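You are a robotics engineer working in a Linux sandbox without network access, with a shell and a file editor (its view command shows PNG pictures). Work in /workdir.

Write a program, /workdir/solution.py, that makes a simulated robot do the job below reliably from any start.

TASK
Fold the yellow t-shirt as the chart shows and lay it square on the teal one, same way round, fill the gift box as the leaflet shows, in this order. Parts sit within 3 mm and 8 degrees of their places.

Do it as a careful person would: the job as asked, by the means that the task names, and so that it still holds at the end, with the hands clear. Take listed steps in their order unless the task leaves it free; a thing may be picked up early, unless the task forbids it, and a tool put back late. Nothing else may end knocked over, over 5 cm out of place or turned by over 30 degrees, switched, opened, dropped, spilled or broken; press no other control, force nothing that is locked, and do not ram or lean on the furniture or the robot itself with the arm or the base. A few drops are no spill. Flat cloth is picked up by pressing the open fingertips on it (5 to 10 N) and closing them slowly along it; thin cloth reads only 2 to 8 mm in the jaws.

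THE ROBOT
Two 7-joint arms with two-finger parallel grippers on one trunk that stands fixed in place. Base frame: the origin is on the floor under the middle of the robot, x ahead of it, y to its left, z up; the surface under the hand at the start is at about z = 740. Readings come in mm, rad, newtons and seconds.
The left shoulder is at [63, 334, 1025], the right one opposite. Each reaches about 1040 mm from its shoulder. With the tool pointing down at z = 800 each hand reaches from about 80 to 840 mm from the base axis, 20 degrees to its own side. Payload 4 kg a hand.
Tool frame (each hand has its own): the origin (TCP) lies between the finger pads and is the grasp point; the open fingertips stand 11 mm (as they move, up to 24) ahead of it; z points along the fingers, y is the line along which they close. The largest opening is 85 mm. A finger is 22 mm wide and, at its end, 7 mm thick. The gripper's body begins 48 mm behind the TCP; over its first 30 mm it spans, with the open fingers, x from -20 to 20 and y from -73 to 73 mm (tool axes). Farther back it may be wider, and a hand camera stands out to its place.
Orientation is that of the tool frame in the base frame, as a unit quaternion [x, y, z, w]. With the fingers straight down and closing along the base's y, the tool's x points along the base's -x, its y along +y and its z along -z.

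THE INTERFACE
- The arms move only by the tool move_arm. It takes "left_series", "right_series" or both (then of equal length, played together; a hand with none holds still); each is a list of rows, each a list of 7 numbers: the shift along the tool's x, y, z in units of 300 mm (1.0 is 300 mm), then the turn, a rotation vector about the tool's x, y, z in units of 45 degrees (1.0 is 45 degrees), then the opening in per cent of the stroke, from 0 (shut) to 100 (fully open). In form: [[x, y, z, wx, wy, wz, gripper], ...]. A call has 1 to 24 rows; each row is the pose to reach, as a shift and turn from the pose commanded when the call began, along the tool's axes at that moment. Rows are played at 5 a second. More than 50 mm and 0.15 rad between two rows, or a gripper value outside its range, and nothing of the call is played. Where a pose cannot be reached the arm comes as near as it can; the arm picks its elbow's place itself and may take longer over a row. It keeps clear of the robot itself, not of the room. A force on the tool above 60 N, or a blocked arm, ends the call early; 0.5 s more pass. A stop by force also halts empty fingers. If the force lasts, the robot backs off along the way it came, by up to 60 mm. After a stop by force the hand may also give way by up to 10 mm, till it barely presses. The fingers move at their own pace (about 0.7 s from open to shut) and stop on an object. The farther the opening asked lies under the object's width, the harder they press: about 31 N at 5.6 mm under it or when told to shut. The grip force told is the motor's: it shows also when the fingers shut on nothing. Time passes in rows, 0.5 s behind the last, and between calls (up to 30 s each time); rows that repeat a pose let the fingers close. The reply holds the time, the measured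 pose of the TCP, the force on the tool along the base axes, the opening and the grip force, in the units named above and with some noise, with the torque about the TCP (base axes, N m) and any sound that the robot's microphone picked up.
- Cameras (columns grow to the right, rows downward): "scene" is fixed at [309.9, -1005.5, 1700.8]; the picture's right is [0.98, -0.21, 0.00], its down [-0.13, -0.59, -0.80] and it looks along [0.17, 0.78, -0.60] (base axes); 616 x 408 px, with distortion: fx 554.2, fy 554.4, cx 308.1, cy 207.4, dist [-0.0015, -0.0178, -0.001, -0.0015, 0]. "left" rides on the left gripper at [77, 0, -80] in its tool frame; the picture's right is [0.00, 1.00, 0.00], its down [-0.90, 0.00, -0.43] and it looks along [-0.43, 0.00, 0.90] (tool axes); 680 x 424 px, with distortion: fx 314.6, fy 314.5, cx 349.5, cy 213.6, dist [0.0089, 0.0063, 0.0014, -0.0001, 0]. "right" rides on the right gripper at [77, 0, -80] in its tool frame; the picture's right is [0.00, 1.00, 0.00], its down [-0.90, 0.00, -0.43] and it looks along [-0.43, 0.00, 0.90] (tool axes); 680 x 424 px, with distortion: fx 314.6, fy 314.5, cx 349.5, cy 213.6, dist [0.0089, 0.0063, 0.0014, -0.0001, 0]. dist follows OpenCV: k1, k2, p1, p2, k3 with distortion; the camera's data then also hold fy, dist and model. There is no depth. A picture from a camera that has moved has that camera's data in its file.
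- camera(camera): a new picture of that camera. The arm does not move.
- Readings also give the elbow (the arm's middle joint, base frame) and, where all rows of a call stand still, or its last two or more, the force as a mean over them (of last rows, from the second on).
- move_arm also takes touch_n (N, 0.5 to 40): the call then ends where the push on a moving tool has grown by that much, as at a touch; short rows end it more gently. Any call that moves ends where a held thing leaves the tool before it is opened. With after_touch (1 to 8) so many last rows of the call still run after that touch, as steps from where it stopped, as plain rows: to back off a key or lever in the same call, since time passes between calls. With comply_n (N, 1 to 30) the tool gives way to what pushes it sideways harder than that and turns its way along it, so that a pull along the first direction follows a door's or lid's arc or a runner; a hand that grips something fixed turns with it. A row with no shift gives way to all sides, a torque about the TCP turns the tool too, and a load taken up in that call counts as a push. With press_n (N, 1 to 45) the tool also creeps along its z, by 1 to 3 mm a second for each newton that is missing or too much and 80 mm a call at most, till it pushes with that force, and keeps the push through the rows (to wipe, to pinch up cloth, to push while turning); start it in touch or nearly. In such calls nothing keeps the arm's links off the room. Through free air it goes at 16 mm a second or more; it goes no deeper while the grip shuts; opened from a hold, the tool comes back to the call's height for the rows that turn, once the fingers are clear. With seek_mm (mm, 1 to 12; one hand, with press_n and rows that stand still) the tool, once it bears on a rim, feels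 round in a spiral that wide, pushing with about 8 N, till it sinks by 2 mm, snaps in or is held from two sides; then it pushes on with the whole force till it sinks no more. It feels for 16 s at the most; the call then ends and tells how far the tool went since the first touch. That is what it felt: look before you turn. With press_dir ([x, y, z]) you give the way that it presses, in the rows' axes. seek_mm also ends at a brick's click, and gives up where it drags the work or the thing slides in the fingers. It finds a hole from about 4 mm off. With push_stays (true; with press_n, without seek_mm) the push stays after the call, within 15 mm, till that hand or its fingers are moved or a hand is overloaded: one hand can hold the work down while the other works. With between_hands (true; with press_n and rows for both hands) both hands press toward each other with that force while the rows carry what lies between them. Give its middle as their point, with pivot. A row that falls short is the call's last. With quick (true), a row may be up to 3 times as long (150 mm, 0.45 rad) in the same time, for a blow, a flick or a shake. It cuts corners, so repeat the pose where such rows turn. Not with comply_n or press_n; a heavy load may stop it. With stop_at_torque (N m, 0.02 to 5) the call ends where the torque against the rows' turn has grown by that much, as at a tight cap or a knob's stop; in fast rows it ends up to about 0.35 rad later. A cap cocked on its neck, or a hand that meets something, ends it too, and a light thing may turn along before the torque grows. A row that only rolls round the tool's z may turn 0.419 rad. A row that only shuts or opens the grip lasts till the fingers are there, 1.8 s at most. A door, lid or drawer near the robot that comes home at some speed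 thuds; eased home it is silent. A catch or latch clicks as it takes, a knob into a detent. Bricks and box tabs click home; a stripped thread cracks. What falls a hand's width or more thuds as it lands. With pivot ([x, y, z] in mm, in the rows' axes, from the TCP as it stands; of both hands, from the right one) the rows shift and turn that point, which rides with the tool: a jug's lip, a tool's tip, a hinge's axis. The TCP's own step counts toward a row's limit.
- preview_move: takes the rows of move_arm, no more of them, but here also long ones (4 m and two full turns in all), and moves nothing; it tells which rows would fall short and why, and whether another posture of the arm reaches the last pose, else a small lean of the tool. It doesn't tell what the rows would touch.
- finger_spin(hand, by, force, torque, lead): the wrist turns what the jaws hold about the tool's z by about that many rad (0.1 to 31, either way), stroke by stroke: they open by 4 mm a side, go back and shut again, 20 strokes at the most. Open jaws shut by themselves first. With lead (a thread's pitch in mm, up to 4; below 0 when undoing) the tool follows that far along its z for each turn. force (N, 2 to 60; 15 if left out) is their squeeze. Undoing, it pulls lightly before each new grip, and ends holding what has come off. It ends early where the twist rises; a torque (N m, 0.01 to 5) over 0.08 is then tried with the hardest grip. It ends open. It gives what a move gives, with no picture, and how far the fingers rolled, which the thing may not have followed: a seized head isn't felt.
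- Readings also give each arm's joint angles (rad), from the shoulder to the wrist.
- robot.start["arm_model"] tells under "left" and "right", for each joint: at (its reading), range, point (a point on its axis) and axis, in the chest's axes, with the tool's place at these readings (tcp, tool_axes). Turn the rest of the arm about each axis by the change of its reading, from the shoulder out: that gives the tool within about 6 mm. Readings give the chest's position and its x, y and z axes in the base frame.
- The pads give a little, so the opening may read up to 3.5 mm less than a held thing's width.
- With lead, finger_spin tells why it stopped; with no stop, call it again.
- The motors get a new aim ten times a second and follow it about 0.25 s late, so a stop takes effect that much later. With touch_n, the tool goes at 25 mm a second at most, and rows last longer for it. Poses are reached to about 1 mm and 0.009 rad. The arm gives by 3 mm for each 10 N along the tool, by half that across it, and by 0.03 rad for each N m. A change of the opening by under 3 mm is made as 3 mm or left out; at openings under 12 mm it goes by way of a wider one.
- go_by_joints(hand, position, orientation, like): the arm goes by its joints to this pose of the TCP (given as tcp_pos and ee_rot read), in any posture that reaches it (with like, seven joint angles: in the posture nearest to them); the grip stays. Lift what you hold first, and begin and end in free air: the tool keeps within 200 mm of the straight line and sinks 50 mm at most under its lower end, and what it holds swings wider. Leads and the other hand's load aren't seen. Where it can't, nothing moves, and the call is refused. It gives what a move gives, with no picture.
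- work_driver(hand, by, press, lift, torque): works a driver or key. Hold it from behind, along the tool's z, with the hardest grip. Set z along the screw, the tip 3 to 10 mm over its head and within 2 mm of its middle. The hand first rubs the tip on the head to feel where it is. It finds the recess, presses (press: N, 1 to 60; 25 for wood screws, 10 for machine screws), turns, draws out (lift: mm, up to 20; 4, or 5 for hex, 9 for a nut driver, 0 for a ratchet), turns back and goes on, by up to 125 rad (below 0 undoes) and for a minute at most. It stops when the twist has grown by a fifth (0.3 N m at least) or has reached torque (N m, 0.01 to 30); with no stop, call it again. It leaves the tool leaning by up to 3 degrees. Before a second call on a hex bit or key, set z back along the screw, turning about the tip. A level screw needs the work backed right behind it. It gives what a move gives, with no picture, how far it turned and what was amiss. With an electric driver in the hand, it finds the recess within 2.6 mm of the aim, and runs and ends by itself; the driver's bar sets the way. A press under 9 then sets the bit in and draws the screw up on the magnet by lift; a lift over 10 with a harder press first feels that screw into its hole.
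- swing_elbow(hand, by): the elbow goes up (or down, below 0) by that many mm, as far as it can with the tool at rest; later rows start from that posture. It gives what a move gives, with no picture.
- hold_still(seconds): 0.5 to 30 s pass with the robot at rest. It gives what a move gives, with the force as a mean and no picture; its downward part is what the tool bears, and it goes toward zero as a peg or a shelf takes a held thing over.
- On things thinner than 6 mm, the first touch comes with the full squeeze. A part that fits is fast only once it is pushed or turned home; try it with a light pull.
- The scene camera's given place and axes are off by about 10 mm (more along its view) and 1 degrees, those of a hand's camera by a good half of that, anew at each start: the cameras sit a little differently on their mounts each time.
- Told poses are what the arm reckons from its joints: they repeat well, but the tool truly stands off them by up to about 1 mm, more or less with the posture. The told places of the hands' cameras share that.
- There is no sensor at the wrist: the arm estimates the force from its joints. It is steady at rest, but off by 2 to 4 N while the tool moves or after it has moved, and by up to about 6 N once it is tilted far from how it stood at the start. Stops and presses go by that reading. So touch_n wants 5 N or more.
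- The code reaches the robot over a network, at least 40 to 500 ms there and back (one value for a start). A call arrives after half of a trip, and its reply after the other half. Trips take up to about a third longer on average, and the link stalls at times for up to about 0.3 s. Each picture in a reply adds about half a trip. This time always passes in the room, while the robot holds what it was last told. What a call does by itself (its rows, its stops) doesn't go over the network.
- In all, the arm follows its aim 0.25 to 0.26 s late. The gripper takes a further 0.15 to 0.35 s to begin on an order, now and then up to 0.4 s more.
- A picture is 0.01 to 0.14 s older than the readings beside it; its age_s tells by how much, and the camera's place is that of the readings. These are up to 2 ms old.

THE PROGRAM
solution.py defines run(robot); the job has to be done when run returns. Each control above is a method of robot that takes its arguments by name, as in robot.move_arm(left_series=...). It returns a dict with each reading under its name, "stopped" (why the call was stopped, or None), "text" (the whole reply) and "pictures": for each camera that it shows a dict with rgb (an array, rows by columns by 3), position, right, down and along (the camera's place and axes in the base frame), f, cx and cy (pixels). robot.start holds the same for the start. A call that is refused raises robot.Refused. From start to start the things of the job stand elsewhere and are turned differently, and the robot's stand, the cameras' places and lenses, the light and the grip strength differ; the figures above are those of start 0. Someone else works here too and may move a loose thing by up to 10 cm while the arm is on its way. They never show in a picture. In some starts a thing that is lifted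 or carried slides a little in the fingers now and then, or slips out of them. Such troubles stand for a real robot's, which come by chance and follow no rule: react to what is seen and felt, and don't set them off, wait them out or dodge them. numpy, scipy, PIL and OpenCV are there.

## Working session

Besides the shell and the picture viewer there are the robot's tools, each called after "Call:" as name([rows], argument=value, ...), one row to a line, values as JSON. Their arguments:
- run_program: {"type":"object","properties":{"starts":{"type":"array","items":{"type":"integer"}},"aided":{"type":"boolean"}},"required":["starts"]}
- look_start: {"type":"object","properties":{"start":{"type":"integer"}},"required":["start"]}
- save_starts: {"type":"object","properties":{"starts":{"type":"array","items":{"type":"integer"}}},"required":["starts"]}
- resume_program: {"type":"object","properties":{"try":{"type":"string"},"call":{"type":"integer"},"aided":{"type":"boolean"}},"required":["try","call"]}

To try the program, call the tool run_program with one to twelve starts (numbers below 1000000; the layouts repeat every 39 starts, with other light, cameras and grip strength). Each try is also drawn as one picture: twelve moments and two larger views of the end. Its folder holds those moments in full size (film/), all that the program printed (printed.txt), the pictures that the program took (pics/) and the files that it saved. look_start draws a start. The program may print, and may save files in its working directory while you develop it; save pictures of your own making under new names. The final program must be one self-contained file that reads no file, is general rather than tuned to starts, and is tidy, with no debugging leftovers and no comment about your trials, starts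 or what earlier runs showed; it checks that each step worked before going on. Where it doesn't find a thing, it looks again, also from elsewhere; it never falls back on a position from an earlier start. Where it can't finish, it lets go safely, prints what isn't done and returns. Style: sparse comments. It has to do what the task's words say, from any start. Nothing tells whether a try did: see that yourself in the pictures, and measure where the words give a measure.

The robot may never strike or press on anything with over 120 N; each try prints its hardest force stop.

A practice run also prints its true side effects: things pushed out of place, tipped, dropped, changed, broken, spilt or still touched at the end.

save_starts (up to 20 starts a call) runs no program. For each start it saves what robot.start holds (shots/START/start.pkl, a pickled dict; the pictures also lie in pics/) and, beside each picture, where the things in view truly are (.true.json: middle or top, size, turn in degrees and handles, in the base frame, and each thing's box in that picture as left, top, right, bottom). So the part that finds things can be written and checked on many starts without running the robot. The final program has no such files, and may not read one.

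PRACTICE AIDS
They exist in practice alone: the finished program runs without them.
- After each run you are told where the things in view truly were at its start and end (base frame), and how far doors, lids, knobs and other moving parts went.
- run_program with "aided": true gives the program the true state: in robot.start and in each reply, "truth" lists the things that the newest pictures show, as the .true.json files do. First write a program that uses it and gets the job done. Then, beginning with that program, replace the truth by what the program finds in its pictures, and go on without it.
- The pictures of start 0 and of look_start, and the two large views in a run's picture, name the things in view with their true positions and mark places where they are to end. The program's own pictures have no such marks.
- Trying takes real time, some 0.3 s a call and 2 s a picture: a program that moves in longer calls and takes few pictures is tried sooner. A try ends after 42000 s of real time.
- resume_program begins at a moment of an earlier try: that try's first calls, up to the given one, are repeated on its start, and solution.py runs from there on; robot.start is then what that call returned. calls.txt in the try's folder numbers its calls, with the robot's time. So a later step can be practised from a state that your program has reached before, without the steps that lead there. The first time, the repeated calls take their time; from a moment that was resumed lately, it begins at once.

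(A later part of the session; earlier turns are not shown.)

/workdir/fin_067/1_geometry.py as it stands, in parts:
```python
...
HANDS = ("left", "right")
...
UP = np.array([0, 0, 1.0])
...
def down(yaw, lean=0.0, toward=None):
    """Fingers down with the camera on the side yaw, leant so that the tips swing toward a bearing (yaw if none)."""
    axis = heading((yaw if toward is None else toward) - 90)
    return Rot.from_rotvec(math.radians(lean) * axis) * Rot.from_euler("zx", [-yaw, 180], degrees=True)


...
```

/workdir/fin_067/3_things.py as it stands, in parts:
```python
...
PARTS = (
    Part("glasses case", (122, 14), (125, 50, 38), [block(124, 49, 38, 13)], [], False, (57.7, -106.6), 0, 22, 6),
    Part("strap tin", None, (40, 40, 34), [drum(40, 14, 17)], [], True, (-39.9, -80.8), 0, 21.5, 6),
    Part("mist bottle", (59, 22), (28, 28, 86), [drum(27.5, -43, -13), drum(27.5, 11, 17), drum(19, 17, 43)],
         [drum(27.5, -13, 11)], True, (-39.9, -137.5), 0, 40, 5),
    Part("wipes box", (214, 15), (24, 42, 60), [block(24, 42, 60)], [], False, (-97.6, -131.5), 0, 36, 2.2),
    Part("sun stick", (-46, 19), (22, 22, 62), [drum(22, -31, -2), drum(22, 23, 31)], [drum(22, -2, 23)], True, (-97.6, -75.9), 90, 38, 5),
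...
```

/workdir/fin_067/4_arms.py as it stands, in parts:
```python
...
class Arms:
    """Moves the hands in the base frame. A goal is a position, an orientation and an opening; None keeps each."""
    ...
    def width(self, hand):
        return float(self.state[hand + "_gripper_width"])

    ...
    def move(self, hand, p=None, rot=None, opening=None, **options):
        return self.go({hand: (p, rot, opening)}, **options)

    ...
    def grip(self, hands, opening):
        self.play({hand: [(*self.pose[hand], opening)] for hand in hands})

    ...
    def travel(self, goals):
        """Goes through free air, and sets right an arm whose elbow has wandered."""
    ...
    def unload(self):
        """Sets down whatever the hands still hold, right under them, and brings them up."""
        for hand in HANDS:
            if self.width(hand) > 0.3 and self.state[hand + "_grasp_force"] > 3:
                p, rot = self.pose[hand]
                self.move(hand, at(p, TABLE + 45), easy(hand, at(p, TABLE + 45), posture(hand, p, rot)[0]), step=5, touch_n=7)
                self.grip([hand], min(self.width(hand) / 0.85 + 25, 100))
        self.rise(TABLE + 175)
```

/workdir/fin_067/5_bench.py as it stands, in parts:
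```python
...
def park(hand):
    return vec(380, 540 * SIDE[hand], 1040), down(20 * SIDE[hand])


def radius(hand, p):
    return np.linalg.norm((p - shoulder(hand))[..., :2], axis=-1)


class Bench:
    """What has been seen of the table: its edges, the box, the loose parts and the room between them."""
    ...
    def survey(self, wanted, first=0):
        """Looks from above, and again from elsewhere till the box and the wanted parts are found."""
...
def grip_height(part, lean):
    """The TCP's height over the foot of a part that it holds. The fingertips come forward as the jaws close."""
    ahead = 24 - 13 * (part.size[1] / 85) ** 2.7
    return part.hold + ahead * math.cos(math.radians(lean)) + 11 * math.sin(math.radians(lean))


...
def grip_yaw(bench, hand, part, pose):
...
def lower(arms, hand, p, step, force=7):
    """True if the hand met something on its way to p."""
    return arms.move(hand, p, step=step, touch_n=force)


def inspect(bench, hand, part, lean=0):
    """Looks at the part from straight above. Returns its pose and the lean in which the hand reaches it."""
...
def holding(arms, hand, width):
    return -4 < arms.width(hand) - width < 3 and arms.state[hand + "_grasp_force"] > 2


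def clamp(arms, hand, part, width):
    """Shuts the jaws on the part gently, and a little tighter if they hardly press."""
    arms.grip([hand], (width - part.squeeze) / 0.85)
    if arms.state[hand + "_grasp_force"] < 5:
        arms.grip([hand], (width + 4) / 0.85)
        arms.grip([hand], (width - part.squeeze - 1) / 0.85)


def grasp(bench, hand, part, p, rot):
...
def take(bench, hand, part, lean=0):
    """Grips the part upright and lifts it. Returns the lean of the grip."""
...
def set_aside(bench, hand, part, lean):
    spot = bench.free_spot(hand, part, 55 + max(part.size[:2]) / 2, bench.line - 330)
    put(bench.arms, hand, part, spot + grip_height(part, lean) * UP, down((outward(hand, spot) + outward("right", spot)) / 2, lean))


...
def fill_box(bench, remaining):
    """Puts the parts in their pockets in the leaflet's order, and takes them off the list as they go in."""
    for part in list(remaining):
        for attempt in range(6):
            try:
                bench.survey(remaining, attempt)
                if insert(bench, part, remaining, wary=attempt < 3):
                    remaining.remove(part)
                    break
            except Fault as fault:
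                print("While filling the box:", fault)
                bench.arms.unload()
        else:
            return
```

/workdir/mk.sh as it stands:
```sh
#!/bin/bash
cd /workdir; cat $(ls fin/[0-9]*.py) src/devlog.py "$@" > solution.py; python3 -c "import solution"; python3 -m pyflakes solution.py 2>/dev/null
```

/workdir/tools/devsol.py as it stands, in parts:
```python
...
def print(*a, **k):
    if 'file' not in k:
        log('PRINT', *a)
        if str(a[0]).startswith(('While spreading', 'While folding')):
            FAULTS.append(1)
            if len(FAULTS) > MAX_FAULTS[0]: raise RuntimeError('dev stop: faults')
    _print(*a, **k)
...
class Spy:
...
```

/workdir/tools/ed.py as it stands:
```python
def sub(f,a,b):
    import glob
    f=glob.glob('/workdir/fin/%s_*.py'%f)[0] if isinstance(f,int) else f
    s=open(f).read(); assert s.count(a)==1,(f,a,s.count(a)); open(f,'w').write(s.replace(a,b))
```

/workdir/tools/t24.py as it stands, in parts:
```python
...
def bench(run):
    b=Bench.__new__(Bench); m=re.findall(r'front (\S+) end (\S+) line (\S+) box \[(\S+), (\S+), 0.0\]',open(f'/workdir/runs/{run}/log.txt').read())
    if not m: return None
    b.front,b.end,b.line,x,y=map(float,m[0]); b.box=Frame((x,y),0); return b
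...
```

Call:
run_program(starts=[4082,1020,46,4018], aided=true)

```text
start 4082: the program crashed; ended at 70 s after 37 calls; force stops 0; side effects: gb wipes is still touched; picture: runs/071_start4082/film.png
truly, at the start (base frame, mm): yellow t-shirt middle [593.0, 250.0, 761.0], its own corners (two of the hem, then the upper outer ends) [[558.0, 247.0, 750.0], [584.0, 253.0, 741.0], [615.0, 198.0, 741.0], [518.0, 312.0, 741.0]], the middle of its top edge [631.0, 297.0, 743.0], 23% lying open; small glasses case middle [474.0, 4.0, 759.0], turned 9.0 degrees; strap tin middle [441.0, -217.0, 757.0], turned 93.0 degrees; lens mist bottle middle [359.0, -90.0, 783.0], turned 38.0 degrees; sun stick middle [458.0, -292.0, 771.0], turned -107.0 degrees; wipes box middle [365.0, 37.0, 770.0], turned 138.0 degrees; gift box middle [670.0, -180.0, 754.0], turned -90.0 degrees; folded teal t-shirt middle [667.0, -125.0, 754.0], turned -90.0 degrees; blue cloth middle [616.0, -442.0, 762.0], its own corners [[629.0, -495.0, 740.0], [728.0, -447.0, 740.0], [671.0, -496.0, 771.0], [580.0, -375.0, 740.0]], 20% lying open; gift box leaflet middle [901.0, -170.0, 873.0], turned -90.0 degrees
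truly, at the end (base frame, mm): yellow t-shirt middle [593.0, 250.0, 761.0], its own corners (two of the hem, then the upper outer ends) [[558.0, 247.0, 750.0], [584.0, 253.0, 741.0], [615.0, 198.0, 741.0], [518.0, 312.0, 741.0]], the middle of its top edge [631.0, 297.0, 743.0], 23% lying open; small glasses case middle [474.0, 4.0, 759.0], turned 9.0 degrees; strap tin middle [441.0, -217.0, 757.0], turned 93.0 degrees; lens mist bottle middle [359.0, -90.0, 783.0], turned 38.0 degrees; sun stick middle [458.0, -292.0, 771.0], turned -107.0 degrees; wipes box middle [365.0, 36.0, 770.0], turned 139.0 degrees; folded teal t-shirt middle [667.0, -125.0, 754.0], turned -90.0 degrees; gift box middle [670.0, -180.0, 754.0], turned -90.0 degrees
0.6 41.9/2.0 41.9/1.8
0.9 41.9/0.3 41.9/0.1
1.2 41.9/2.2 41.9/2.6
1.5 41.6/3.3 41.6/3.1
2.2 41.6/5.6 41.6/6.0
3.2 41.6/9.6 41.6/9.6
Traceback (most recent call last):
  File "solution.py", line 1819, in run
    raise RuntimeError('dev stop')
RuntimeError: dev stop

start 1020: the program crashed; ended at 60 s after 38 calls; force stops 0; side effects: gb wipes is still touched; picture: runs/071_start1020/film.png
truly, at the start (base frame, mm): yellow t-shirt middle [632.0, 272.0, 761.0], its own corners (two of the hem, then the upper outer ends) [[597.0, 283.0, 750.0], [625.0, 279.0, 741.0], [632.0, 216.0, 741.0], [585.0, 358.0, 741.0]], the middle of its top edge [684.0, 301.0, 743.0], 23% lying open; small glasses case middle [492.0, 129.0, 759.0], turned 25.0 degrees; strap tin middle [515.0, -291.0, 757.0], turned 128.0 degrees; lens mist bottle middle [477.0, -120.0, 783.0], turned 106.0 degrees; sun stick middle [674.0, 0.0, 771.0], turned -134.0 degrees; wipes box middle [491.0, -26.0, 770.0], turned 130.0 degrees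; folded teal t-shirt middle [717.0, -175.0, 754.0], turned -90.0 degrees; gift box middle [720.0, -230.0, 754.0], turned -90.0 degrees; blue cloth middle [666.0, -492.0, 762.0], its own corners [[679.0, -545.0, 740.0], [778.0, -497.0, 740.0], [721.0, -546.0, 771.0], [630.0, -425.0, 740.0]], 20% lying open
truly, at the end (base frame, mm): yellow t-shirt middle [632.0, 272.0, 761.0], its own corners (two of the hem, then the upper outer ends) [[597.0, 283.0, 750.0], [625.0, 279.0, 741.0], [632.0, 216.0, 741.0], [585.0, 358.0, 741.0]], the middle of its top edge [684.0, 301.0, 743.0], 23% lying open; small glasses case middle [492.0, 129.0, 759.0], turned 25.0 degrees; strap tin middle [515.0, -291.0, 757.0], turned 128.0 degrees; lens mist bottle middle [477.0, -120.0, 783.0], turned 106.0 degrees; sun stick middle [674.0, 0.0, 771.0], turned -134.0 degrees; wipes box middle [491.0, -26.0, 770.0], turned 130.0 degrees; folded teal t-shirt middle [717.0, -175.0, 754.0], turned -90.0 degrees; gift box middle [720.0, -230.0, 754.0], turned -90.0 degrees
0.6 42.0/1.9 42.0/2.1
0.9 42.0/0.8 42.0/1.0
1.2 41.6/2.9 41.6/2.4
1.5 41.6/3.9 41.6/3.3
2.2 41.6/6.7 41.6/7.0
3.2 41.6/8.4 41.6/7.7
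Traceback (most recent call last):
  File "solution.py", line 1819, in run
    raise RuntimeError('dev stop')
RuntimeError: dev stop

start 46: the program crashed; ended at 67 s after 37 calls; force stops 0; side effects: gb wipes is still touched; picture: runs/071_start46/film.png
truly, at the start (base frame, mm): yellow t-shirt middle [612.0, 252.0, 761.0], its own corners (two of the hem, then the upper outer ends) [[576.0, 258.0, 751.0], [604.0, 258.0, 741.0], [621.0, 197.0, 741.0], [552.0, 330.0, 741.0]], the middle of its top edge [659.0, 290.0, 743.0], 23% lying open; small glasses case middle [425.0, -112.0, 759.0], turned -15.0 degrees; strap tin middle [613.0, 133.0, 757.0], turned -111.0 degrees; lens mist bottle middle [364.0, -246.0, 783.0], turned -5.0 degrees; sun stick middle [289.0, -299.0, 771.0], turned 6.0 degrees; wipes box middle [425.0, 60.0, 770.0], turned -47.0 degrees; folded teal t-shirt middle [667.0, -125.0, 754.0], turned -90.0 degrees; gift box middle [670.0, -180.0, 754.0], turned -90.0 degrees
truly, at the end (base frame, mm): yellow t-shirt middle [612.0, 252.0, 761.0], its own corners (two of the hem, then the upper outer ends) [[576.0, 258.0, 751.0], [604.0, 258.0, 741.0], [621.0, 197.0, 741.0], [552.0, 330.0, 741.0]], the middle of its top edge [659.0, 290.0, 743.0], 23% lying open; small glasses case middle [425.0, -112.0, 759.0], turned -15.0 degrees; strap tin middle [613.0, 133.0, 757.0], turned -111.0 degrees; lens mist bottle middle [364.0, -246.0, 783.0], turned -5.0 degrees; sun stick middle [289.0, -299.0, 771.0], turned 6.0 degrees; wipes box middle [424.0, 60.0, 770.0], turned -47.0 degrees; folded teal t-shirt middle [667.0, -125.0, 754.0], turned -90.0 degrees; gift box middle [670.0, -180.0, 754.0], turned -90.0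 degrees
0.6 42.0/2.8 42.0/2.4
0.9 42.0/0.6 42.0/1.3
1.2 42.0/2.4 42.0/2.4
1.5 41.6/14.5 41.3/2.9
2.2 40.9/14.6 49.7/0.1
3.2 40.9/6.6 40.9/6.3
Traceback (most recent call last):
  File "solution.py", line 1819, in run
    raise RuntimeError('dev stop')
RuntimeError: dev stop

start 4018: the program crashed; ended at 63 s after 37 calls; force stops 0; side effects: gb wipes is still touched; picture: runs/071_start4018/film.png
truly, at the start (base frame, mm): yellow t-shirt middle [675.0, 335.0, 761.0], its own corners (two of the hem, then the upper outer ends) [[640.0, 328.0, 750.0], [666.0, 337.0, 741.0], [702.0, 285.0, 741.0], [594.0, 389.0, 741.0]], the middle of its top edge [708.0, 385.0, 743.0], 23% lying open; small glasses case middle [664.0, 143.0, 759.0], turned 55.0 degrees; strap tin middle [478.0, -210.0, 757.0], turned 52.0 degrees; lens mist bottle middle [482.0, -24.0, 783.0], turned -142.0 degrees; sun stick middle [414.0, -4.0, 771.0], turned 82.0 degrees; wipes box middle [557.0, 91.0, 770.0], turned -56.0 degrees; folded teal t-shirt middle [667.0, -75.0, 754.0], turned -90.0 degrees; gift box middle [670.0, -130.0, 754.0], turned -90.0 degrees
truly, at the end (base frame, mm): yellow t-shirt middle [675.0, 335.0, 761.0], its own corners (two of the hem, then the upper outer ends) [[640.0, 328.0, 750.0], [666.0, 337.0, 741.0], [702.0, 285.0, 741.0], [594.0, 389.0, 741.0]], the middle of its top edge [708.0, 385.0, 743.0], 23% lying open; small glasses case middle [664.0, 143.0, 759.0], turned 55.0 degrees; strap tin middle [478.0, -210.0, 757.0], turned 52.0 degrees; lens mist bottle middle [482.0, -24.0, 783.0], turned -142.0 degrees; sun stick middle [414.0, -4.0, 771.0], turned 82.0 degrees; wipes box middle [556.0, 92.0, 770.0], turned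 -56.0 degrees; folded teal t-shirt middle [667.0, -75.0, 754.0], turned -90.0 degrees; gift box middle [670.0, -130.0, 754.0], turned -90.0 degrees; gift box leaflet middle [901.0, -120.0, 873.0], turned -90.0 degrees
0.6 42.1/2.1 42.1/1.8
0.9 42.1/0.8 42.1/0.3
1.2 42.1/2.4 42.1/2.1
1.5 41.6/3.1 41.6/3.1
2.2 41.6/5.1 41.6/4.9
3.2 41.1/10.0 41.1/10.2
Traceback (most recent call last):
  File "solution.py", line 1819, in run
    raise RuntimeError('dev stop')
RuntimeError: dev stop
```

```bash
cd /workdir; grep -E "w(40\.[5-9]|41\.[0-9]) g(1[1-9]|[23][0-9])" runs/0[2-6]*/log.txt | cut -c1-200; grep -E "w4[01]\.[0-9] g" runs/063_start3032/log.txt | cut -c1-160 | head; tail -12 runs/071_start46/log.txt | cut -c1-260
cat > src/d71.py <<'E'


def run(robot):
    arms = Arms(Spy(robot)); bench = Bench(arms); part = PARTS[3]
    bench.survey([part])
    hand = "right" if radius("right", bench.parts[part.name].p) < 680 else "left"
    arms.travel({other: park(other) for other in HANDS if other != hand})
    def st(): return '%.1f/%.1f%s' % (arms.width(hand), arms.state[hand + '_grasp_force'], ' CRACK' * ('crack' in arms.state['text']))
    arms.grip([hand], 0); print('shut', hand, st())
    pose, lean = inspect(bench, hand, part)
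    p = pose.p + UP * (grip_height(part, lean) - 30)
    arms.move(hand, p + UP * 46, down(grip_yaw(bench, hand, part, pose), lean), 66 / 0.85); lower(arms, hand, p, 5)
    for s in (1.0, 1.0, 1.2, 1.2, 1.2, 1.35, 1.35, 1.6, 2.2, 2.2):
        arms.grip([hand], 60 / 0.85)
        arms.grip([hand], (42 - s) / 0.85); a = [st()]
        arms.state = arms.robot.hold_still(seconds=0.5); a.append(st())
        if s < 1.5:
            try:
                arms.move(hand, p + 5 * UP); a.append(st())
            except Fault as f: a.append(str(f)[:60])
            try:
                arms.move(hand, p)
            except Fault as f: a.append(str(f)[:60])
        print(s, *a)
    raise RuntimeError('dev stop')
E
./mk.sh src/d71.py
```

```text
runs/021_start23/log.txt:124 t231 r216 move take:674<insert:728 | r [375.0, -39.4, 797.9] F[0, 1, 2] w41.3 g11
runs/022_start15/log.txt:21 t38 r33 move grasp:706<take:762 | l [489.1, 306.2, 797.8] F[1, 3, 1] w41.2 g16
runs/022_start9/log.txt:147 t310 r272 move grasp:706<take:762 | r [500.1, -234.5, 797.9] F[1, 0, 1] w41.6 g14
runs/023_start15/log.txt:21 t38 r30 move grasp:721<take:777 | l [489.0, 307.0, 798.3] F[1, 2, 1] w41.2 g16
runs/024_start15/log.txt:21 t38 r32 move grasp:724<take:780 | l [489.2, 306.5, 798.7] F[-1, 2, 3] w41.2 g16
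runs/026_start15/log.txt:21 t38 r32 move grasp:724<take:780 | l [489.5, 306.9, 798.2] F[1, 3, 1] w41.2 g16 e1360
runs/068_start4043/log.txt:1 t99 r85 move run:1867<<module>:75 | r [365.3, 35.5, 797.6] F[0, -2, 1] w41.2 g16 e1341
63 t490 r1612 move nip:1225<pinch:1239 | l [360.7, 58.6, 767.9] F[1, 0, 2] w4.7 g10 e1355 | r [396.5, -280.1, 769.1] F[1, 1, 7] w41.3 g5 e1367
29 t56 r56 move run:1816<<module>:75 | r [424.7, 59.6, 798.0] F[1, 1, 0] w46.9 g0 e1315
30 t57 r58 move run:1817<<module>:75 | r [424.6, 59.6, 798.1] F[1, 1, 0] w41.6 g14 e1315
31 t58 r59 hold run:1818<<module>:75
PRINT 1.5 41.6/14.5 41.3/2.9
32 t60 r61 move run:1816<<module>:75 | r [424.6, 59.6, 798.2] F[1, 1, 0] w45.8 g0 e1315
33 t61 r62 move run:1817<<module>:75 | r [424.6, 59.6, 798.3] F[0, 1, 0] w40.9 g15 e1315
34 t62 r64 hold run:1818<<module>:75
PRINT 2.2 40.9/14.6 49.7/0.1
35 t64 r65 move run:1816<<module>:75 | r [424.5, 59.6, 798.5] F[1, 1, 0] w46.5 g0 e1315
36 t65 r67 move run:1817<<module>:75 | r [424.4, 59.7, 798.6] F[1, 1, 0] w40.9 g7 e1315
37 t66 r68 hold run:1818<<module>:75
PRINT 3.2 40.9/6.6 40.9/6.3
```

Call:
run_program(starts=[4043,46,23,68,67,4046], aided=true)

```text
start 4043: the program crashed; ended at 112 s after 64 calls; force stops 0; side effects: gb wipes broken; picture: runs/072_start4043/film.png
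truly, at the start (base frame, mm): yellow t-shirt middle [593.0, 250.0, 761.0], its own corners (two of the hem, then the upper outer ends) [[558.0, 247.0, 750.0], [584.0, 253.0, 741.0], [615.0, 198.0, 741.0], [518.0, 312.0, 741.0]], the middle of its top edge [631.0, 297.0, 743.0], 23% lying open; small glasses case middle [474.0, 4.0, 759.0], turned 9.0 degrees; strap tin middle [441.0, -217.0, 757.0], turned 93.0 degrees; lens mist bottle middle [359.0, -90.0, 783.0], turned 38.0 degrees; sun stick middle [458.0, -292.0, 771.0], turned -107.0 degrees; wipes box middle [365.0, 37.0, 770.0], turned 138.0 degrees; gift box middle [670.0, -180.0, 754.0], turned -90.0 degrees; folded teal t-shirt middle [667.0, -125.0, 754.0], turned -90.0 degrees; blue cloth middle [616.0, -442.0, 762.0], its own corners [[629.0, -495.0, 740.0], [728.0, -447.0, 740.0], [671.0, -496.0, 771.0], [580.0, -375.0, 740.0]], 20% lying open; gift box leaflet middle [901.0, -170.0, 873.0], turned -90.0 degrees
truly, at the end (base frame, mm): yellow t-shirt middle [593.0, 250.0, 761.0], its own corners (two of the hem, then the upper outer ends) [[558.0, 247.0, 750.0], [584.0, 253.0, 741.0], [615.0, 198.0, 741.0], [518.0, 312.0, 741.0]], the middle of its top edge [631.0, 297.0, 743.0], 23% lying open; small glasses case middle [474.0, 4.0, 759.0], turned 9.0 degrees; strap tin middle [441.0, -217.0, 757.0], turned 93.0 degrees; lens mist bottle middle [359.0, -90.0, 783.0], turned 38.0 degrees; sun stick middle [458.0, -292.0, 771.0], turned -107.0 degrees; wipes box middle [365.0, 37.0, 770.0], turned 138.0 degrees; folded teal t-shirt middle [667.0, -125.0, 754.0], turned -90.0 degrees; gift box middle [670.0, -180.0, 754.0], turned -90.0 degrees
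shut right 0.0/35.0
1.0 42.0/1.9 42.0/1.8 42.0/1.4
1.0 41.6/3.0 41.6/3.3 41.6/3.4
1.2 41.6/3.7 41.6/3.6 41.6/3.8
1.2 42.0/1.6 42.0/1.4 42.0/1.3
1.2 41.6/3.1 41.6/2.9 41.6/3.3
1.35 41.6/3.6 41.6/3.8 41.6/4.0
1.35 41.6/4.2 41.6/4.3 41.6/3.9
1.6 41.6/4.1 41.6/4.7
2.2 41.2/16.0 39.6/0.1 CRACK
2.2 39.6/0.1 39.6/0.1
Traceback (most recent call last):
  File "solution.py", line 1828, in run
    raise RuntimeError('dev stop')
RuntimeError: dev stop

start 46: the program crashed; ended at 101 s after 64 calls; force stops 0; side effects: gb wipes is still touched; picture: runs/072_start46/film.png
truly, at the start (base frame, mm): yellow t-shirt middle [612.0, 252.0, 761.0], its own corners (two of the hem, then the upper outer ends) [[576.0, 258.0, 751.0], [604.0, 258.0, 741.0], [621.0, 197.0, 741.0], [552.0, 330.0, 741.0]], the middle of its top edge [659.0, 290.0, 743.0], 23% lying open; small glasses case middle [425.0, -112.0, 759.0], turned -15.0 degrees; strap tin middle [613.0, 133.0, 757.0], turned -111.0 degrees; lens mist bottle middle [364.0, -246.0, 783.0], turned -5.0 degrees; sun stick middle [289.0, -299.0, 771.0], turned 6.0 degrees; wipes box middle [425.0, 60.0, 770.0], turned -47.0 degrees; folded teal t-shirt middle [667.0, -125.0, 754.0], turned -90.0 degrees; gift box middle [670.0, -180.0, 754.0], turned -90.0 degrees
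truly, at the end (base frame, mm): yellow t-shirt middle [612.0, 252.0, 761.0], its own corners (two of the hem, then the upper outer ends) [[576.0, 258.0, 751.0], [604.0, 258.0, 741.0], [621.0, 197.0, 741.0], [552.0, 330.0, 741.0]], the middle of its top edge [659.0, 290.0, 743.0], 23% lying open; small glasses case middle [425.0, -112.0, 759.0], turned -15.0 degrees; strap tin middle [613.0, 133.0, 757.0], turned -111.0 degrees; lens mist bottle middle [364.0, -246.0, 783.0], turned -5.0 degrees; sun stick middle [289.0, -299.0, 771.0], turned 6.0 degrees; wipes box middle [425.0, 61.0, 770.0], turned -47.0 degrees; folded teal t-shirt middle [667.0, -125.0, 754.0], turned -90.0 degrees; gift box middle [670.0, -180.0, 754.0], turned -90.0 degrees
shut right 0.0/28.0
1.0 42.0/2.5 42.0/2.5 42.0/2.4
1.0 41.6/3.2 41.6/3.2 41.6/3.4
1.2 41.6/3.7 41.6/3.4 41.6/3.6
1.2 41.6/3.6 41.6/3.7 41.6/4.2
1.2 41.6/3.7 41.6/3.8 41.6/3.9
1.35 41.6/3.2 41.6/3.9 41.6/3.3
1.35 41.6/4.3 41.6/3.7 41.6/3.4
1.6 41.6/3.6 41.6/3.6
2.2 41.6/6.0 41.6/6.8
2.2 41.6/9.1 41.6/9.2
Traceback (most recent call last):
  File "solution.py", line 1828, in run
    raise RuntimeError('dev stop')
RuntimeError: dev stop

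start 23: the program crashed; ended at 88 s after 64 calls; force stops 0; side effects: gb wipes is still touched; picture: runs/072_start23/film.png
truly, at the start (base frame, mm): yellow t-shirt middle [669.0, 393.0, 761.0], its own corners (two of the hem, then the upper outer ends) [[633.0, 396.0, 750.0], [660.0, 398.0, 741.0], [682.0, 339.0, 741.0], [604.0, 466.0, 741.0]], the middle of its top edge [713.0, 433.0, 743.0], 23% lying open; small glasses case middle [502.0, -89.0, 759.0], turned 27.0 degrees; strap tin middle [489.0, 77.0, 757.0], turned 13.0 degrees; lens mist bottle middle [565.0, -292.0, 783.0], turned -86.0 degrees; sun stick middle [480.0, -221.0, 771.0], turned 31.0 degrees; wipes box middle [758.0, 152.0, 770.0], turned -126.0 degrees; blue cloth middle [716.0, -342.0, 762.0], its own corners [[729.0, -395.0, 740.0], [828.0, -347.0, 740.0], [771.0, -396.0, 771.0], [680.0, -275.0, 740.0]], 20% lying open; gift box middle [770.0, -80.0, 754.0], turned -90.0 degrees; folded teal t-shirt middle [767.0, -25.0, 754.0], turned -90.0 degrees
truly, at the end (base frame, mm): yellow t-shirt middle [669.0, 393.0, 761.0], its own corners (two of the hem, then the upper outer ends) [[633.0, 396.0, 750.0], [660.0, 398.0, 741.0], [682.0, 339.0, 741.0], [604.0, 466.0, 741.0]], the middle of its top edge [713.0, 433.0, 743.0], 23% lying open; small glasses case middle [502.0, -89.0, 759.0], turned 27.0 degrees; strap tin middle [489.0, 77.0, 757.0], turned 13.0 degrees; lens mist bottle middle [565.0, -292.0, 783.0], turned -86.0 degrees; sun stick middle [480.0, -221.0, 771.0], turned 31.0 degrees; wipes box middle [759.0, 152.0, 770.0], turned -126.0 degrees; folded teal t-shirt middle [767.0, -25.0, 754.0], turned -90.0 degrees; gift box middle [770.0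, -80.0, 754.0], turned -90.0 degrees; gift box leaflet middle [1001.0, -70.0, 873.0], turned -90.0 degrees
shut left 0.0/33.3
1.0 42.1/2.0 42.1/2.0 42.1/1.3
1.0 41.6/3.2 41.6/3.4 41.6/3.6
1.2 41.6/4.0 41.6/3.2 41.6/3.6
1.2 42.1/1.2 42.1/1.5 42.1/1.4
1.2 41.6/3.0 41.6/2.9 41.6/2.8
1.35 41.6/3.4 41.6/3.6 41.6/4.3
1.35 41.6/3.8 41.6/3.9 41.6/4.1
1.6 41.6/4.3 41.6/4.3
2.2 41.6/5.4 41.6/6.1
2.2 41.6/5.4 41.6/5.6
Traceback (most recent call last):
  File "solution.py", line 1828, in run
    raise RuntimeError('dev stop')
RuntimeError: dev stop

start 68: the program crashed; ended at 90 s after 65 calls; force stops 0; side effects: gb wipes is still touched; picture: runs/072_start68/film.png
truly, at the start (base frame, mm): yellow t-shirt middle [695.0, 474.0, 761.0], its own corners (two of the hem, then the upper outer ends) [[660.0, 463.0, 751.0], [685.0, 475.0, 741.0], [727.0, 428.0, 741.0], [608.0, 519.0, 741.0]], the middle of its top edge [722.0, 527.0, 743.0], 22% lying open; small glasses case middle [542.0, 70.0, 759.0], turned 2.0 degrees; strap tin middle [495.0, -226.0, 757.0], turned 71.0 degrees; lens mist bottle middle [533.0, -100.0, 783.0], turned 115.0 degrees; sun stick middle [453.0, 13.0, 771.0], turned -19.0 degrees; wipes box middle [535.0, 233.0, 770.0], turned 14.0 degrees; gift box middle [720.0, -30.0, 754.0], turned -90.0 degrees; folded teal t-shirt middle [717.0, 25.0, 754.0], turned -90.0 degrees; blue cloth middle [666.0, -292.0, 762.0], its own corners [[679.0, -345.0, 740.0], [778.0, -297.0, 740.0], [721.0, -346.0, 771.0], [630.0, -225.0, 740.0]], 20% lying open
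truly, at the end (base frame, mm): yellow t-shirt middle [695.0, 474.0, 761.0], its own corners (two of the hem, then the upper outer ends) [[660.0, 463.0, 751.0], [685.0, 475.0, 741.0], [727.0, 428.0, 741.0], [608.0, 519.0, 741.0]], the middle of its top edge [722.0, 527.0, 743.0], 22% lying open; small glasses case middle [542.0, 70.0, 759.0], turned 2.0 degrees; strap tin middle [495.0, -226.0, 757.0], turned 71.0 degrees; lens mist bottle middle [533.0, -100.0, 783.0], turned 115.0 degrees; sun stick middle [453.0, 13.0, 771.0], turned -19.0 degrees; wipes box middle [536.0, 233.0, 770.0], turned 13.0 degrees; folded teal t-shirt middle [717.0, 25.0, 754.0], turned -90.0 degrees; gift box middle [720.0, -30.0, 754.0], turned -90.0 degrees
shut left 0.0/36.3
1.0 42.0/2.0 42.0/2.1 42.0/1.7
1.0 41.7/3.2 41.7/3.5 41.7/2.8
1.2 41.7/3.9 41.7/3.9 41.7/3.9
1.2 42.0/1.9 42.0/1.4 42.0/1.6
1.2 41.7/3.6 41.7/2.8 41.7/3.3
1.35 41.7/3.1 41.7/3.9 41.7/3.8
1.35 41.7/4.0 41.7/4.0 41.7/4.0
1.6 41.7/4.0 41.7/4.1
2.2 41.7/4.7 41.7/4.2
2.2 41.7/4.4 41.7/4.5
Traceback (most recent call last):
  File "solution.py", line 1828, in run
    raise RuntimeError('dev stop')
RuntimeError: dev stop

start 67: the program crashed; ended at 93 s after 64 calls; force stops 0; side effects: gb wipes is still touched; picture: runs/072_start67/film.png
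truly, at the start (base frame, mm): yellow t-shirt middle [715.0, 340.0, 761.0], its own corners (two of the hem, then the upper outer ends) [[682.0, 327.0, 750.0], [706.0, 341.0, 741.0], [751.0, 297.0, 741.0], [625.0, 378.0, 741.0]], the middle of its top edge [738.0, 396.0, 743.0], 23% lying open; small glasses case middle [619.0, 98.0, 759.0], turned -57.0 degrees; strap tin middle [563.0, -41.0, 757.0], turned -168.0 degrees; lens mist bottle middle [585.0, -296.0, 783.0], turned 39.0 degrees; sun stick middle [577.0, -170.0, 771.0], turned 20.0 degrees; wipes box middle [472.0, 90.0, 770.0], turned -32.0 degrees; gift box middle [770.0, -180.0, 754.0], turned -90.0 degrees; folded teal t-shirt middle [767.0, -125.0, 754.0], turned -90.0 degrees; blue cloth middle [716.0, -442.0, 762.0], its own corners [[729.0, -495.0, 740.0], [828.0, -447.0, 740.0], [771.0, -496.0, 771.0], [680.0, -375.0, 740.0]], 20% lying open
truly, at the end (base frame, mm): yellow t-shirt middle [715.0, 340.0, 761.0], its own corners (two of the hem, then the upper outer ends) [[682.0, 327.0, 750.0], [706.0, 341.0, 741.0], [751.0, 297.0, 741.0], [625.0, 378.0, 741.0]], the middle of its top edge [738.0, 396.0, 743.0], 23% lying open; small glasses case middle [619.0, 98.0, 759.0], turned -57.0 degrees; strap tin middle [563.0, -41.0, 757.0], turned -168.0 degrees; lens mist bottle middle [585.0, -296.0, 783.0], turned 39.0 degrees; sun stick middle [577.0, -170.0, 771.0], turned 20.0 degrees; wipes box middle [472.0, 90.0, 770.0], turned -33.0 degrees; folded teal t-shirt middle [767.0, -125.0, 754.0], turned -90.0 degrees; gift box middle [770.0, -180.0, 754.0], turned -90.0 degrees
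shut right 0.0/28.3
1.0 42.0/1.8 42.0/2.0 42.0/1.6
1.0 41.6/2.8 41.6/2.8 41.6/2.8
1.2 41.6/2.8 41.6/2.7 41.6/3.4
1.2 41.6/3.8 41.6/3.5 41.6/3.2
1.2 41.6/3.2 41.6/3.3 41.6/3.4
1.35 41.6/3.2 41.6/3.3 41.6/3.2
1.35 41.6/3.3 41.6/3.1 41.6/3.5
1.6 41.6/3.4 41.6/3.3
2.2 41.6/5.7 41.6/5.3
2.2 41.6/8.2 41.6/8.7
Traceback (most recent call last):
  File "solution.py", line 1828, in run
    raise RuntimeError('dev stop')
RuntimeError: dev stop

start 4046: the program crashed; ended at 98 s after 64 calls; force stops 0; side effects: gb wipes is still touched; picture: runs/072_start4046/film.png
truly, at the start (base frame, mm): yellow t-shirt middle [695.0, 474.0, 761.0], its own corners (two of the hem, then the upper outer ends) [[660.0, 463.0, 751.0], [685.0, 475.0, 741.0], [727.0, 428.0, 741.0], [608.0, 519.0, 741.0]], the middle of its top edge [722.0, 527.0, 743.0], 22% lying open; small glasses case middle [542.0, 70.0, 759.0], turned 2.0 degrees; strap tin middle [495.0, -226.0, 757.0], turned 71.0 degrees; lens mist bottle middle [533.0, -100.0, 783.0], turned 115.0 degrees; sun stick middle [453.0, 13.0, 771.0], turned -19.0 degrees; wipes box middle [535.0, 233.0, 770.0], turned 14.0 degrees; blue cloth middle [666.0, -292.0, 762.0], its own corners [[679.0, -345.0, 740.0], [778.0, -297.0, 740.0], [721.0, -346.0, 771.0], [630.0, -225.0, 740.0]], 20% lying open; gift box middle [720.0, -30.0, 754.0], turned -90.0 degrees; folded teal t-shirt middle [717.0, 25.0, 754.0], turned -90.0 degrees
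truly, at the end (base frame, mm): yellow t-shirt middle [695.0, 474.0, 761.0], its own corners (two of the hem, then the upper outer ends) [[660.0, 463.0, 751.0], [685.0, 475.0, 741.0], [727.0, 428.0, 741.0], [608.0, 519.0, 741.0]], the middle of its top edge [722.0, 527.0, 743.0], 22% lying open; small glasses case middle [542.0, 70.0, 759.0], turned 2.0 degrees; strap tin middle [495.0, -226.0, 757.0], turned 71.0 degrees; lens mist bottle middle [533.0, -100.0, 783.0], turned 115.0 degrees; sun stick middle [453.0, 13.0, 771.0], turned -19.0 degrees; wipes box middle [534.0, 233.0, 770.0], turned 14.0 degrees; folded teal t-shirt middle [717.0, 25.0, 754.0], turned -90.0 degrees; gift box middle [720.0, -30.0, 754.0], turned -90.0 degrees
shut left 0.0/18.4
1.0 42.1/1.3 42.1/1.0 42.1/1.8
1.0 42.1/1.4 42.1/2.4 42.1/1.7
1.2 42.1/2.1 42.1/2.0 42.1/1.5
1.2 42.1/2.1 42.1/2.7 42.1/1.9
1.2 41.7/2.6 41.7/2.6 41.7/2.2
1.35 42.1/1.9 42.1/2.6 42.1/1.9
1.35 42.1/2.4 42.1/2.1 42.1/2.3
1.6 41.3/4.4 41.7/2.9
2.2 41.7/3.9 41.7/4.5
2.2 41.7/5.7 41.7/6.2
Traceback (most recent call last):
  File "solution.py", line 1828, in run
    raise RuntimeError('dev stop')
RuntimeError: dev stop
```

```bash
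cd /workdir; grep -n "holding(\|clamp(\|unload()\|grasp_force\|squeeze" fin/*.py | cut -c1-150
python3 - <<'E'
exec(open('/workdir/tools/ed.py').read())
sub(3, "(-97.6, -131.5), 0, 36, 2.2)", "(-97.6, -131.5), 0, 36, 1.2)")
sub(5, 'arms.state[hand + "_grasp_force"] > 2\n', 'arms.state[hand + "_grasp_force"] > 1.3\n')
sub(5, '''    arms.grip([hand], (width - part.squeeze) / 0.85)
    if arms.state[hand + "_grasp_force"] < 5:
        arms.grip([hand], (width + 4) / 0.85)
        arms.grip([hand], (width - part.squeeze - 1) / 0.85)
''', '''    arms.grip([hand], (width - part.squeeze) / 0.85)
    for tighter in (0.15, 1, 2):
        if arms.state[hand + "_grasp_force"] < 2.5:
            arms.grip([hand], (width + 8) / 0.85)
            arms.grip([hand], (width - part.squeeze - tighter) / 0.85)
''')
sub(5, '''                if insert(bench, part, remaining, wary=attempt < 3):
''', '''                squeeze = max(part.squeeze, min(attempt, 3))
                if insert(bench, part._replace(squeeze=squeeze), remaining, wary=attempt < 3):
''')
sub(4, 'self.state[hand + "_grasp_force"] > 3:', 'self.state[hand + "_grasp_force"] > 1.3:')
E
grep -h -oE "w[0-9.]+ g[12] " runs/0[4-6]*/log.txt | awk '{print int(substr($1,2)), $2}' | sort -n | uniq -c | tr '\n' ';'
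cat > src/d73.py <<'E'


def run(robot):
    arms = Arms(Spy(robot)); bench = Bench(arms); part = PARTS[3]
    global insert
    _insert = insert
    def insert(bench, p, empty, wary):
        return _insert(bench, p, list(PARTS[3:]), wary)
    try:
        bench.survey(PARTS)
        hand = "right" if radius("right", bench.parts[part.name].p) < 680 else "left"
        set_aside(bench, hand, part, take(bench, hand, part))
    except Fault as f:
        print('clearing', f); arms.unload()
    _survey = bench.survey
    bench.survey = lambda w, first=0: _survey(PARTS, first)
    left = [part]
    fill_box(bench, left)
    import re
    print('left', len(left), re.findall(r'clamp.* (w\S+ g\d+)', open('log.txt').read()))
    import sys; sys.tracebacklimit = 0
    raise RuntimeError('dev stop')
E
./mk.sh src/d73.py
```

```text
fin/3_things.py:18:Part = namedtuple("Part", "name colour size solids label round pocket yaw hold squeeze")
fin/4_arms.py:100:            if self.width(hand) > 0.3 and self.state[hand + "_grasp_force"] > 3:
fin/5_bench.py:165:def holding(arms, hand, width):
fin/5_bench.py:166:    return -4 < arms.width(hand) - width < 3 and arms.state[hand + "_grasp_force"] > 2
fin/5_bench.py:169:def clamp(arms, hand, part, width):
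fin/5_bench.py:171:    arms.grip([hand], (width - part.squeeze) / 0.85)
fin/5_bench.py:172:    if arms.state[hand + "_grasp_force"] < 5:
fin/5_bench.py:174:        arms.grip([hand], (width - part.squeeze - 1) / 0.85)
fin/5_bench.py:184:        clamp(arms, hand, part, width)
fin/5_bench.py:185:    if holding(arms, hand, width):
fin/5_bench.py:190:    return holding(arms, hand, width)
fin/5_bench.py:292:            bench.arms.unload()
fin/5_bench.py:330:        if not holding(arms, hand, width):
fin/5_bench.py:333:            clamp(arms, hand, part, width)
fin/5_bench.py:335:        if not holding(arms, hand, width) or wary and not steady(view, arms.look(hand), part, edge):
fin/5_bench.py:353:        if holding(arms, hand, part.size[1]):
fin/5_bench.py:371:                bench.arms.unload()
fin/7_unfold.py:97:    return [hand for hand in hands if arms.state[hand + "_grasp_force"] < force]
fin/7_unfold.py:100:def squeeze(arms, hands):
fin/7_unfold.py:114:    squeeze(arms, grips)
fin/7_unfold.py:225:            return squeeze(arms, HANDS)
fin/9_run.py:125:        arms.unload()
      2 1 g2;      9 3 g2;      4 4 g2;      1 33 g1;     10 34 g1;      2 38 g1;      2 41 g2;      2 42 g2;      1 43 g1;      1 45 g1;      1 74 g1;
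```

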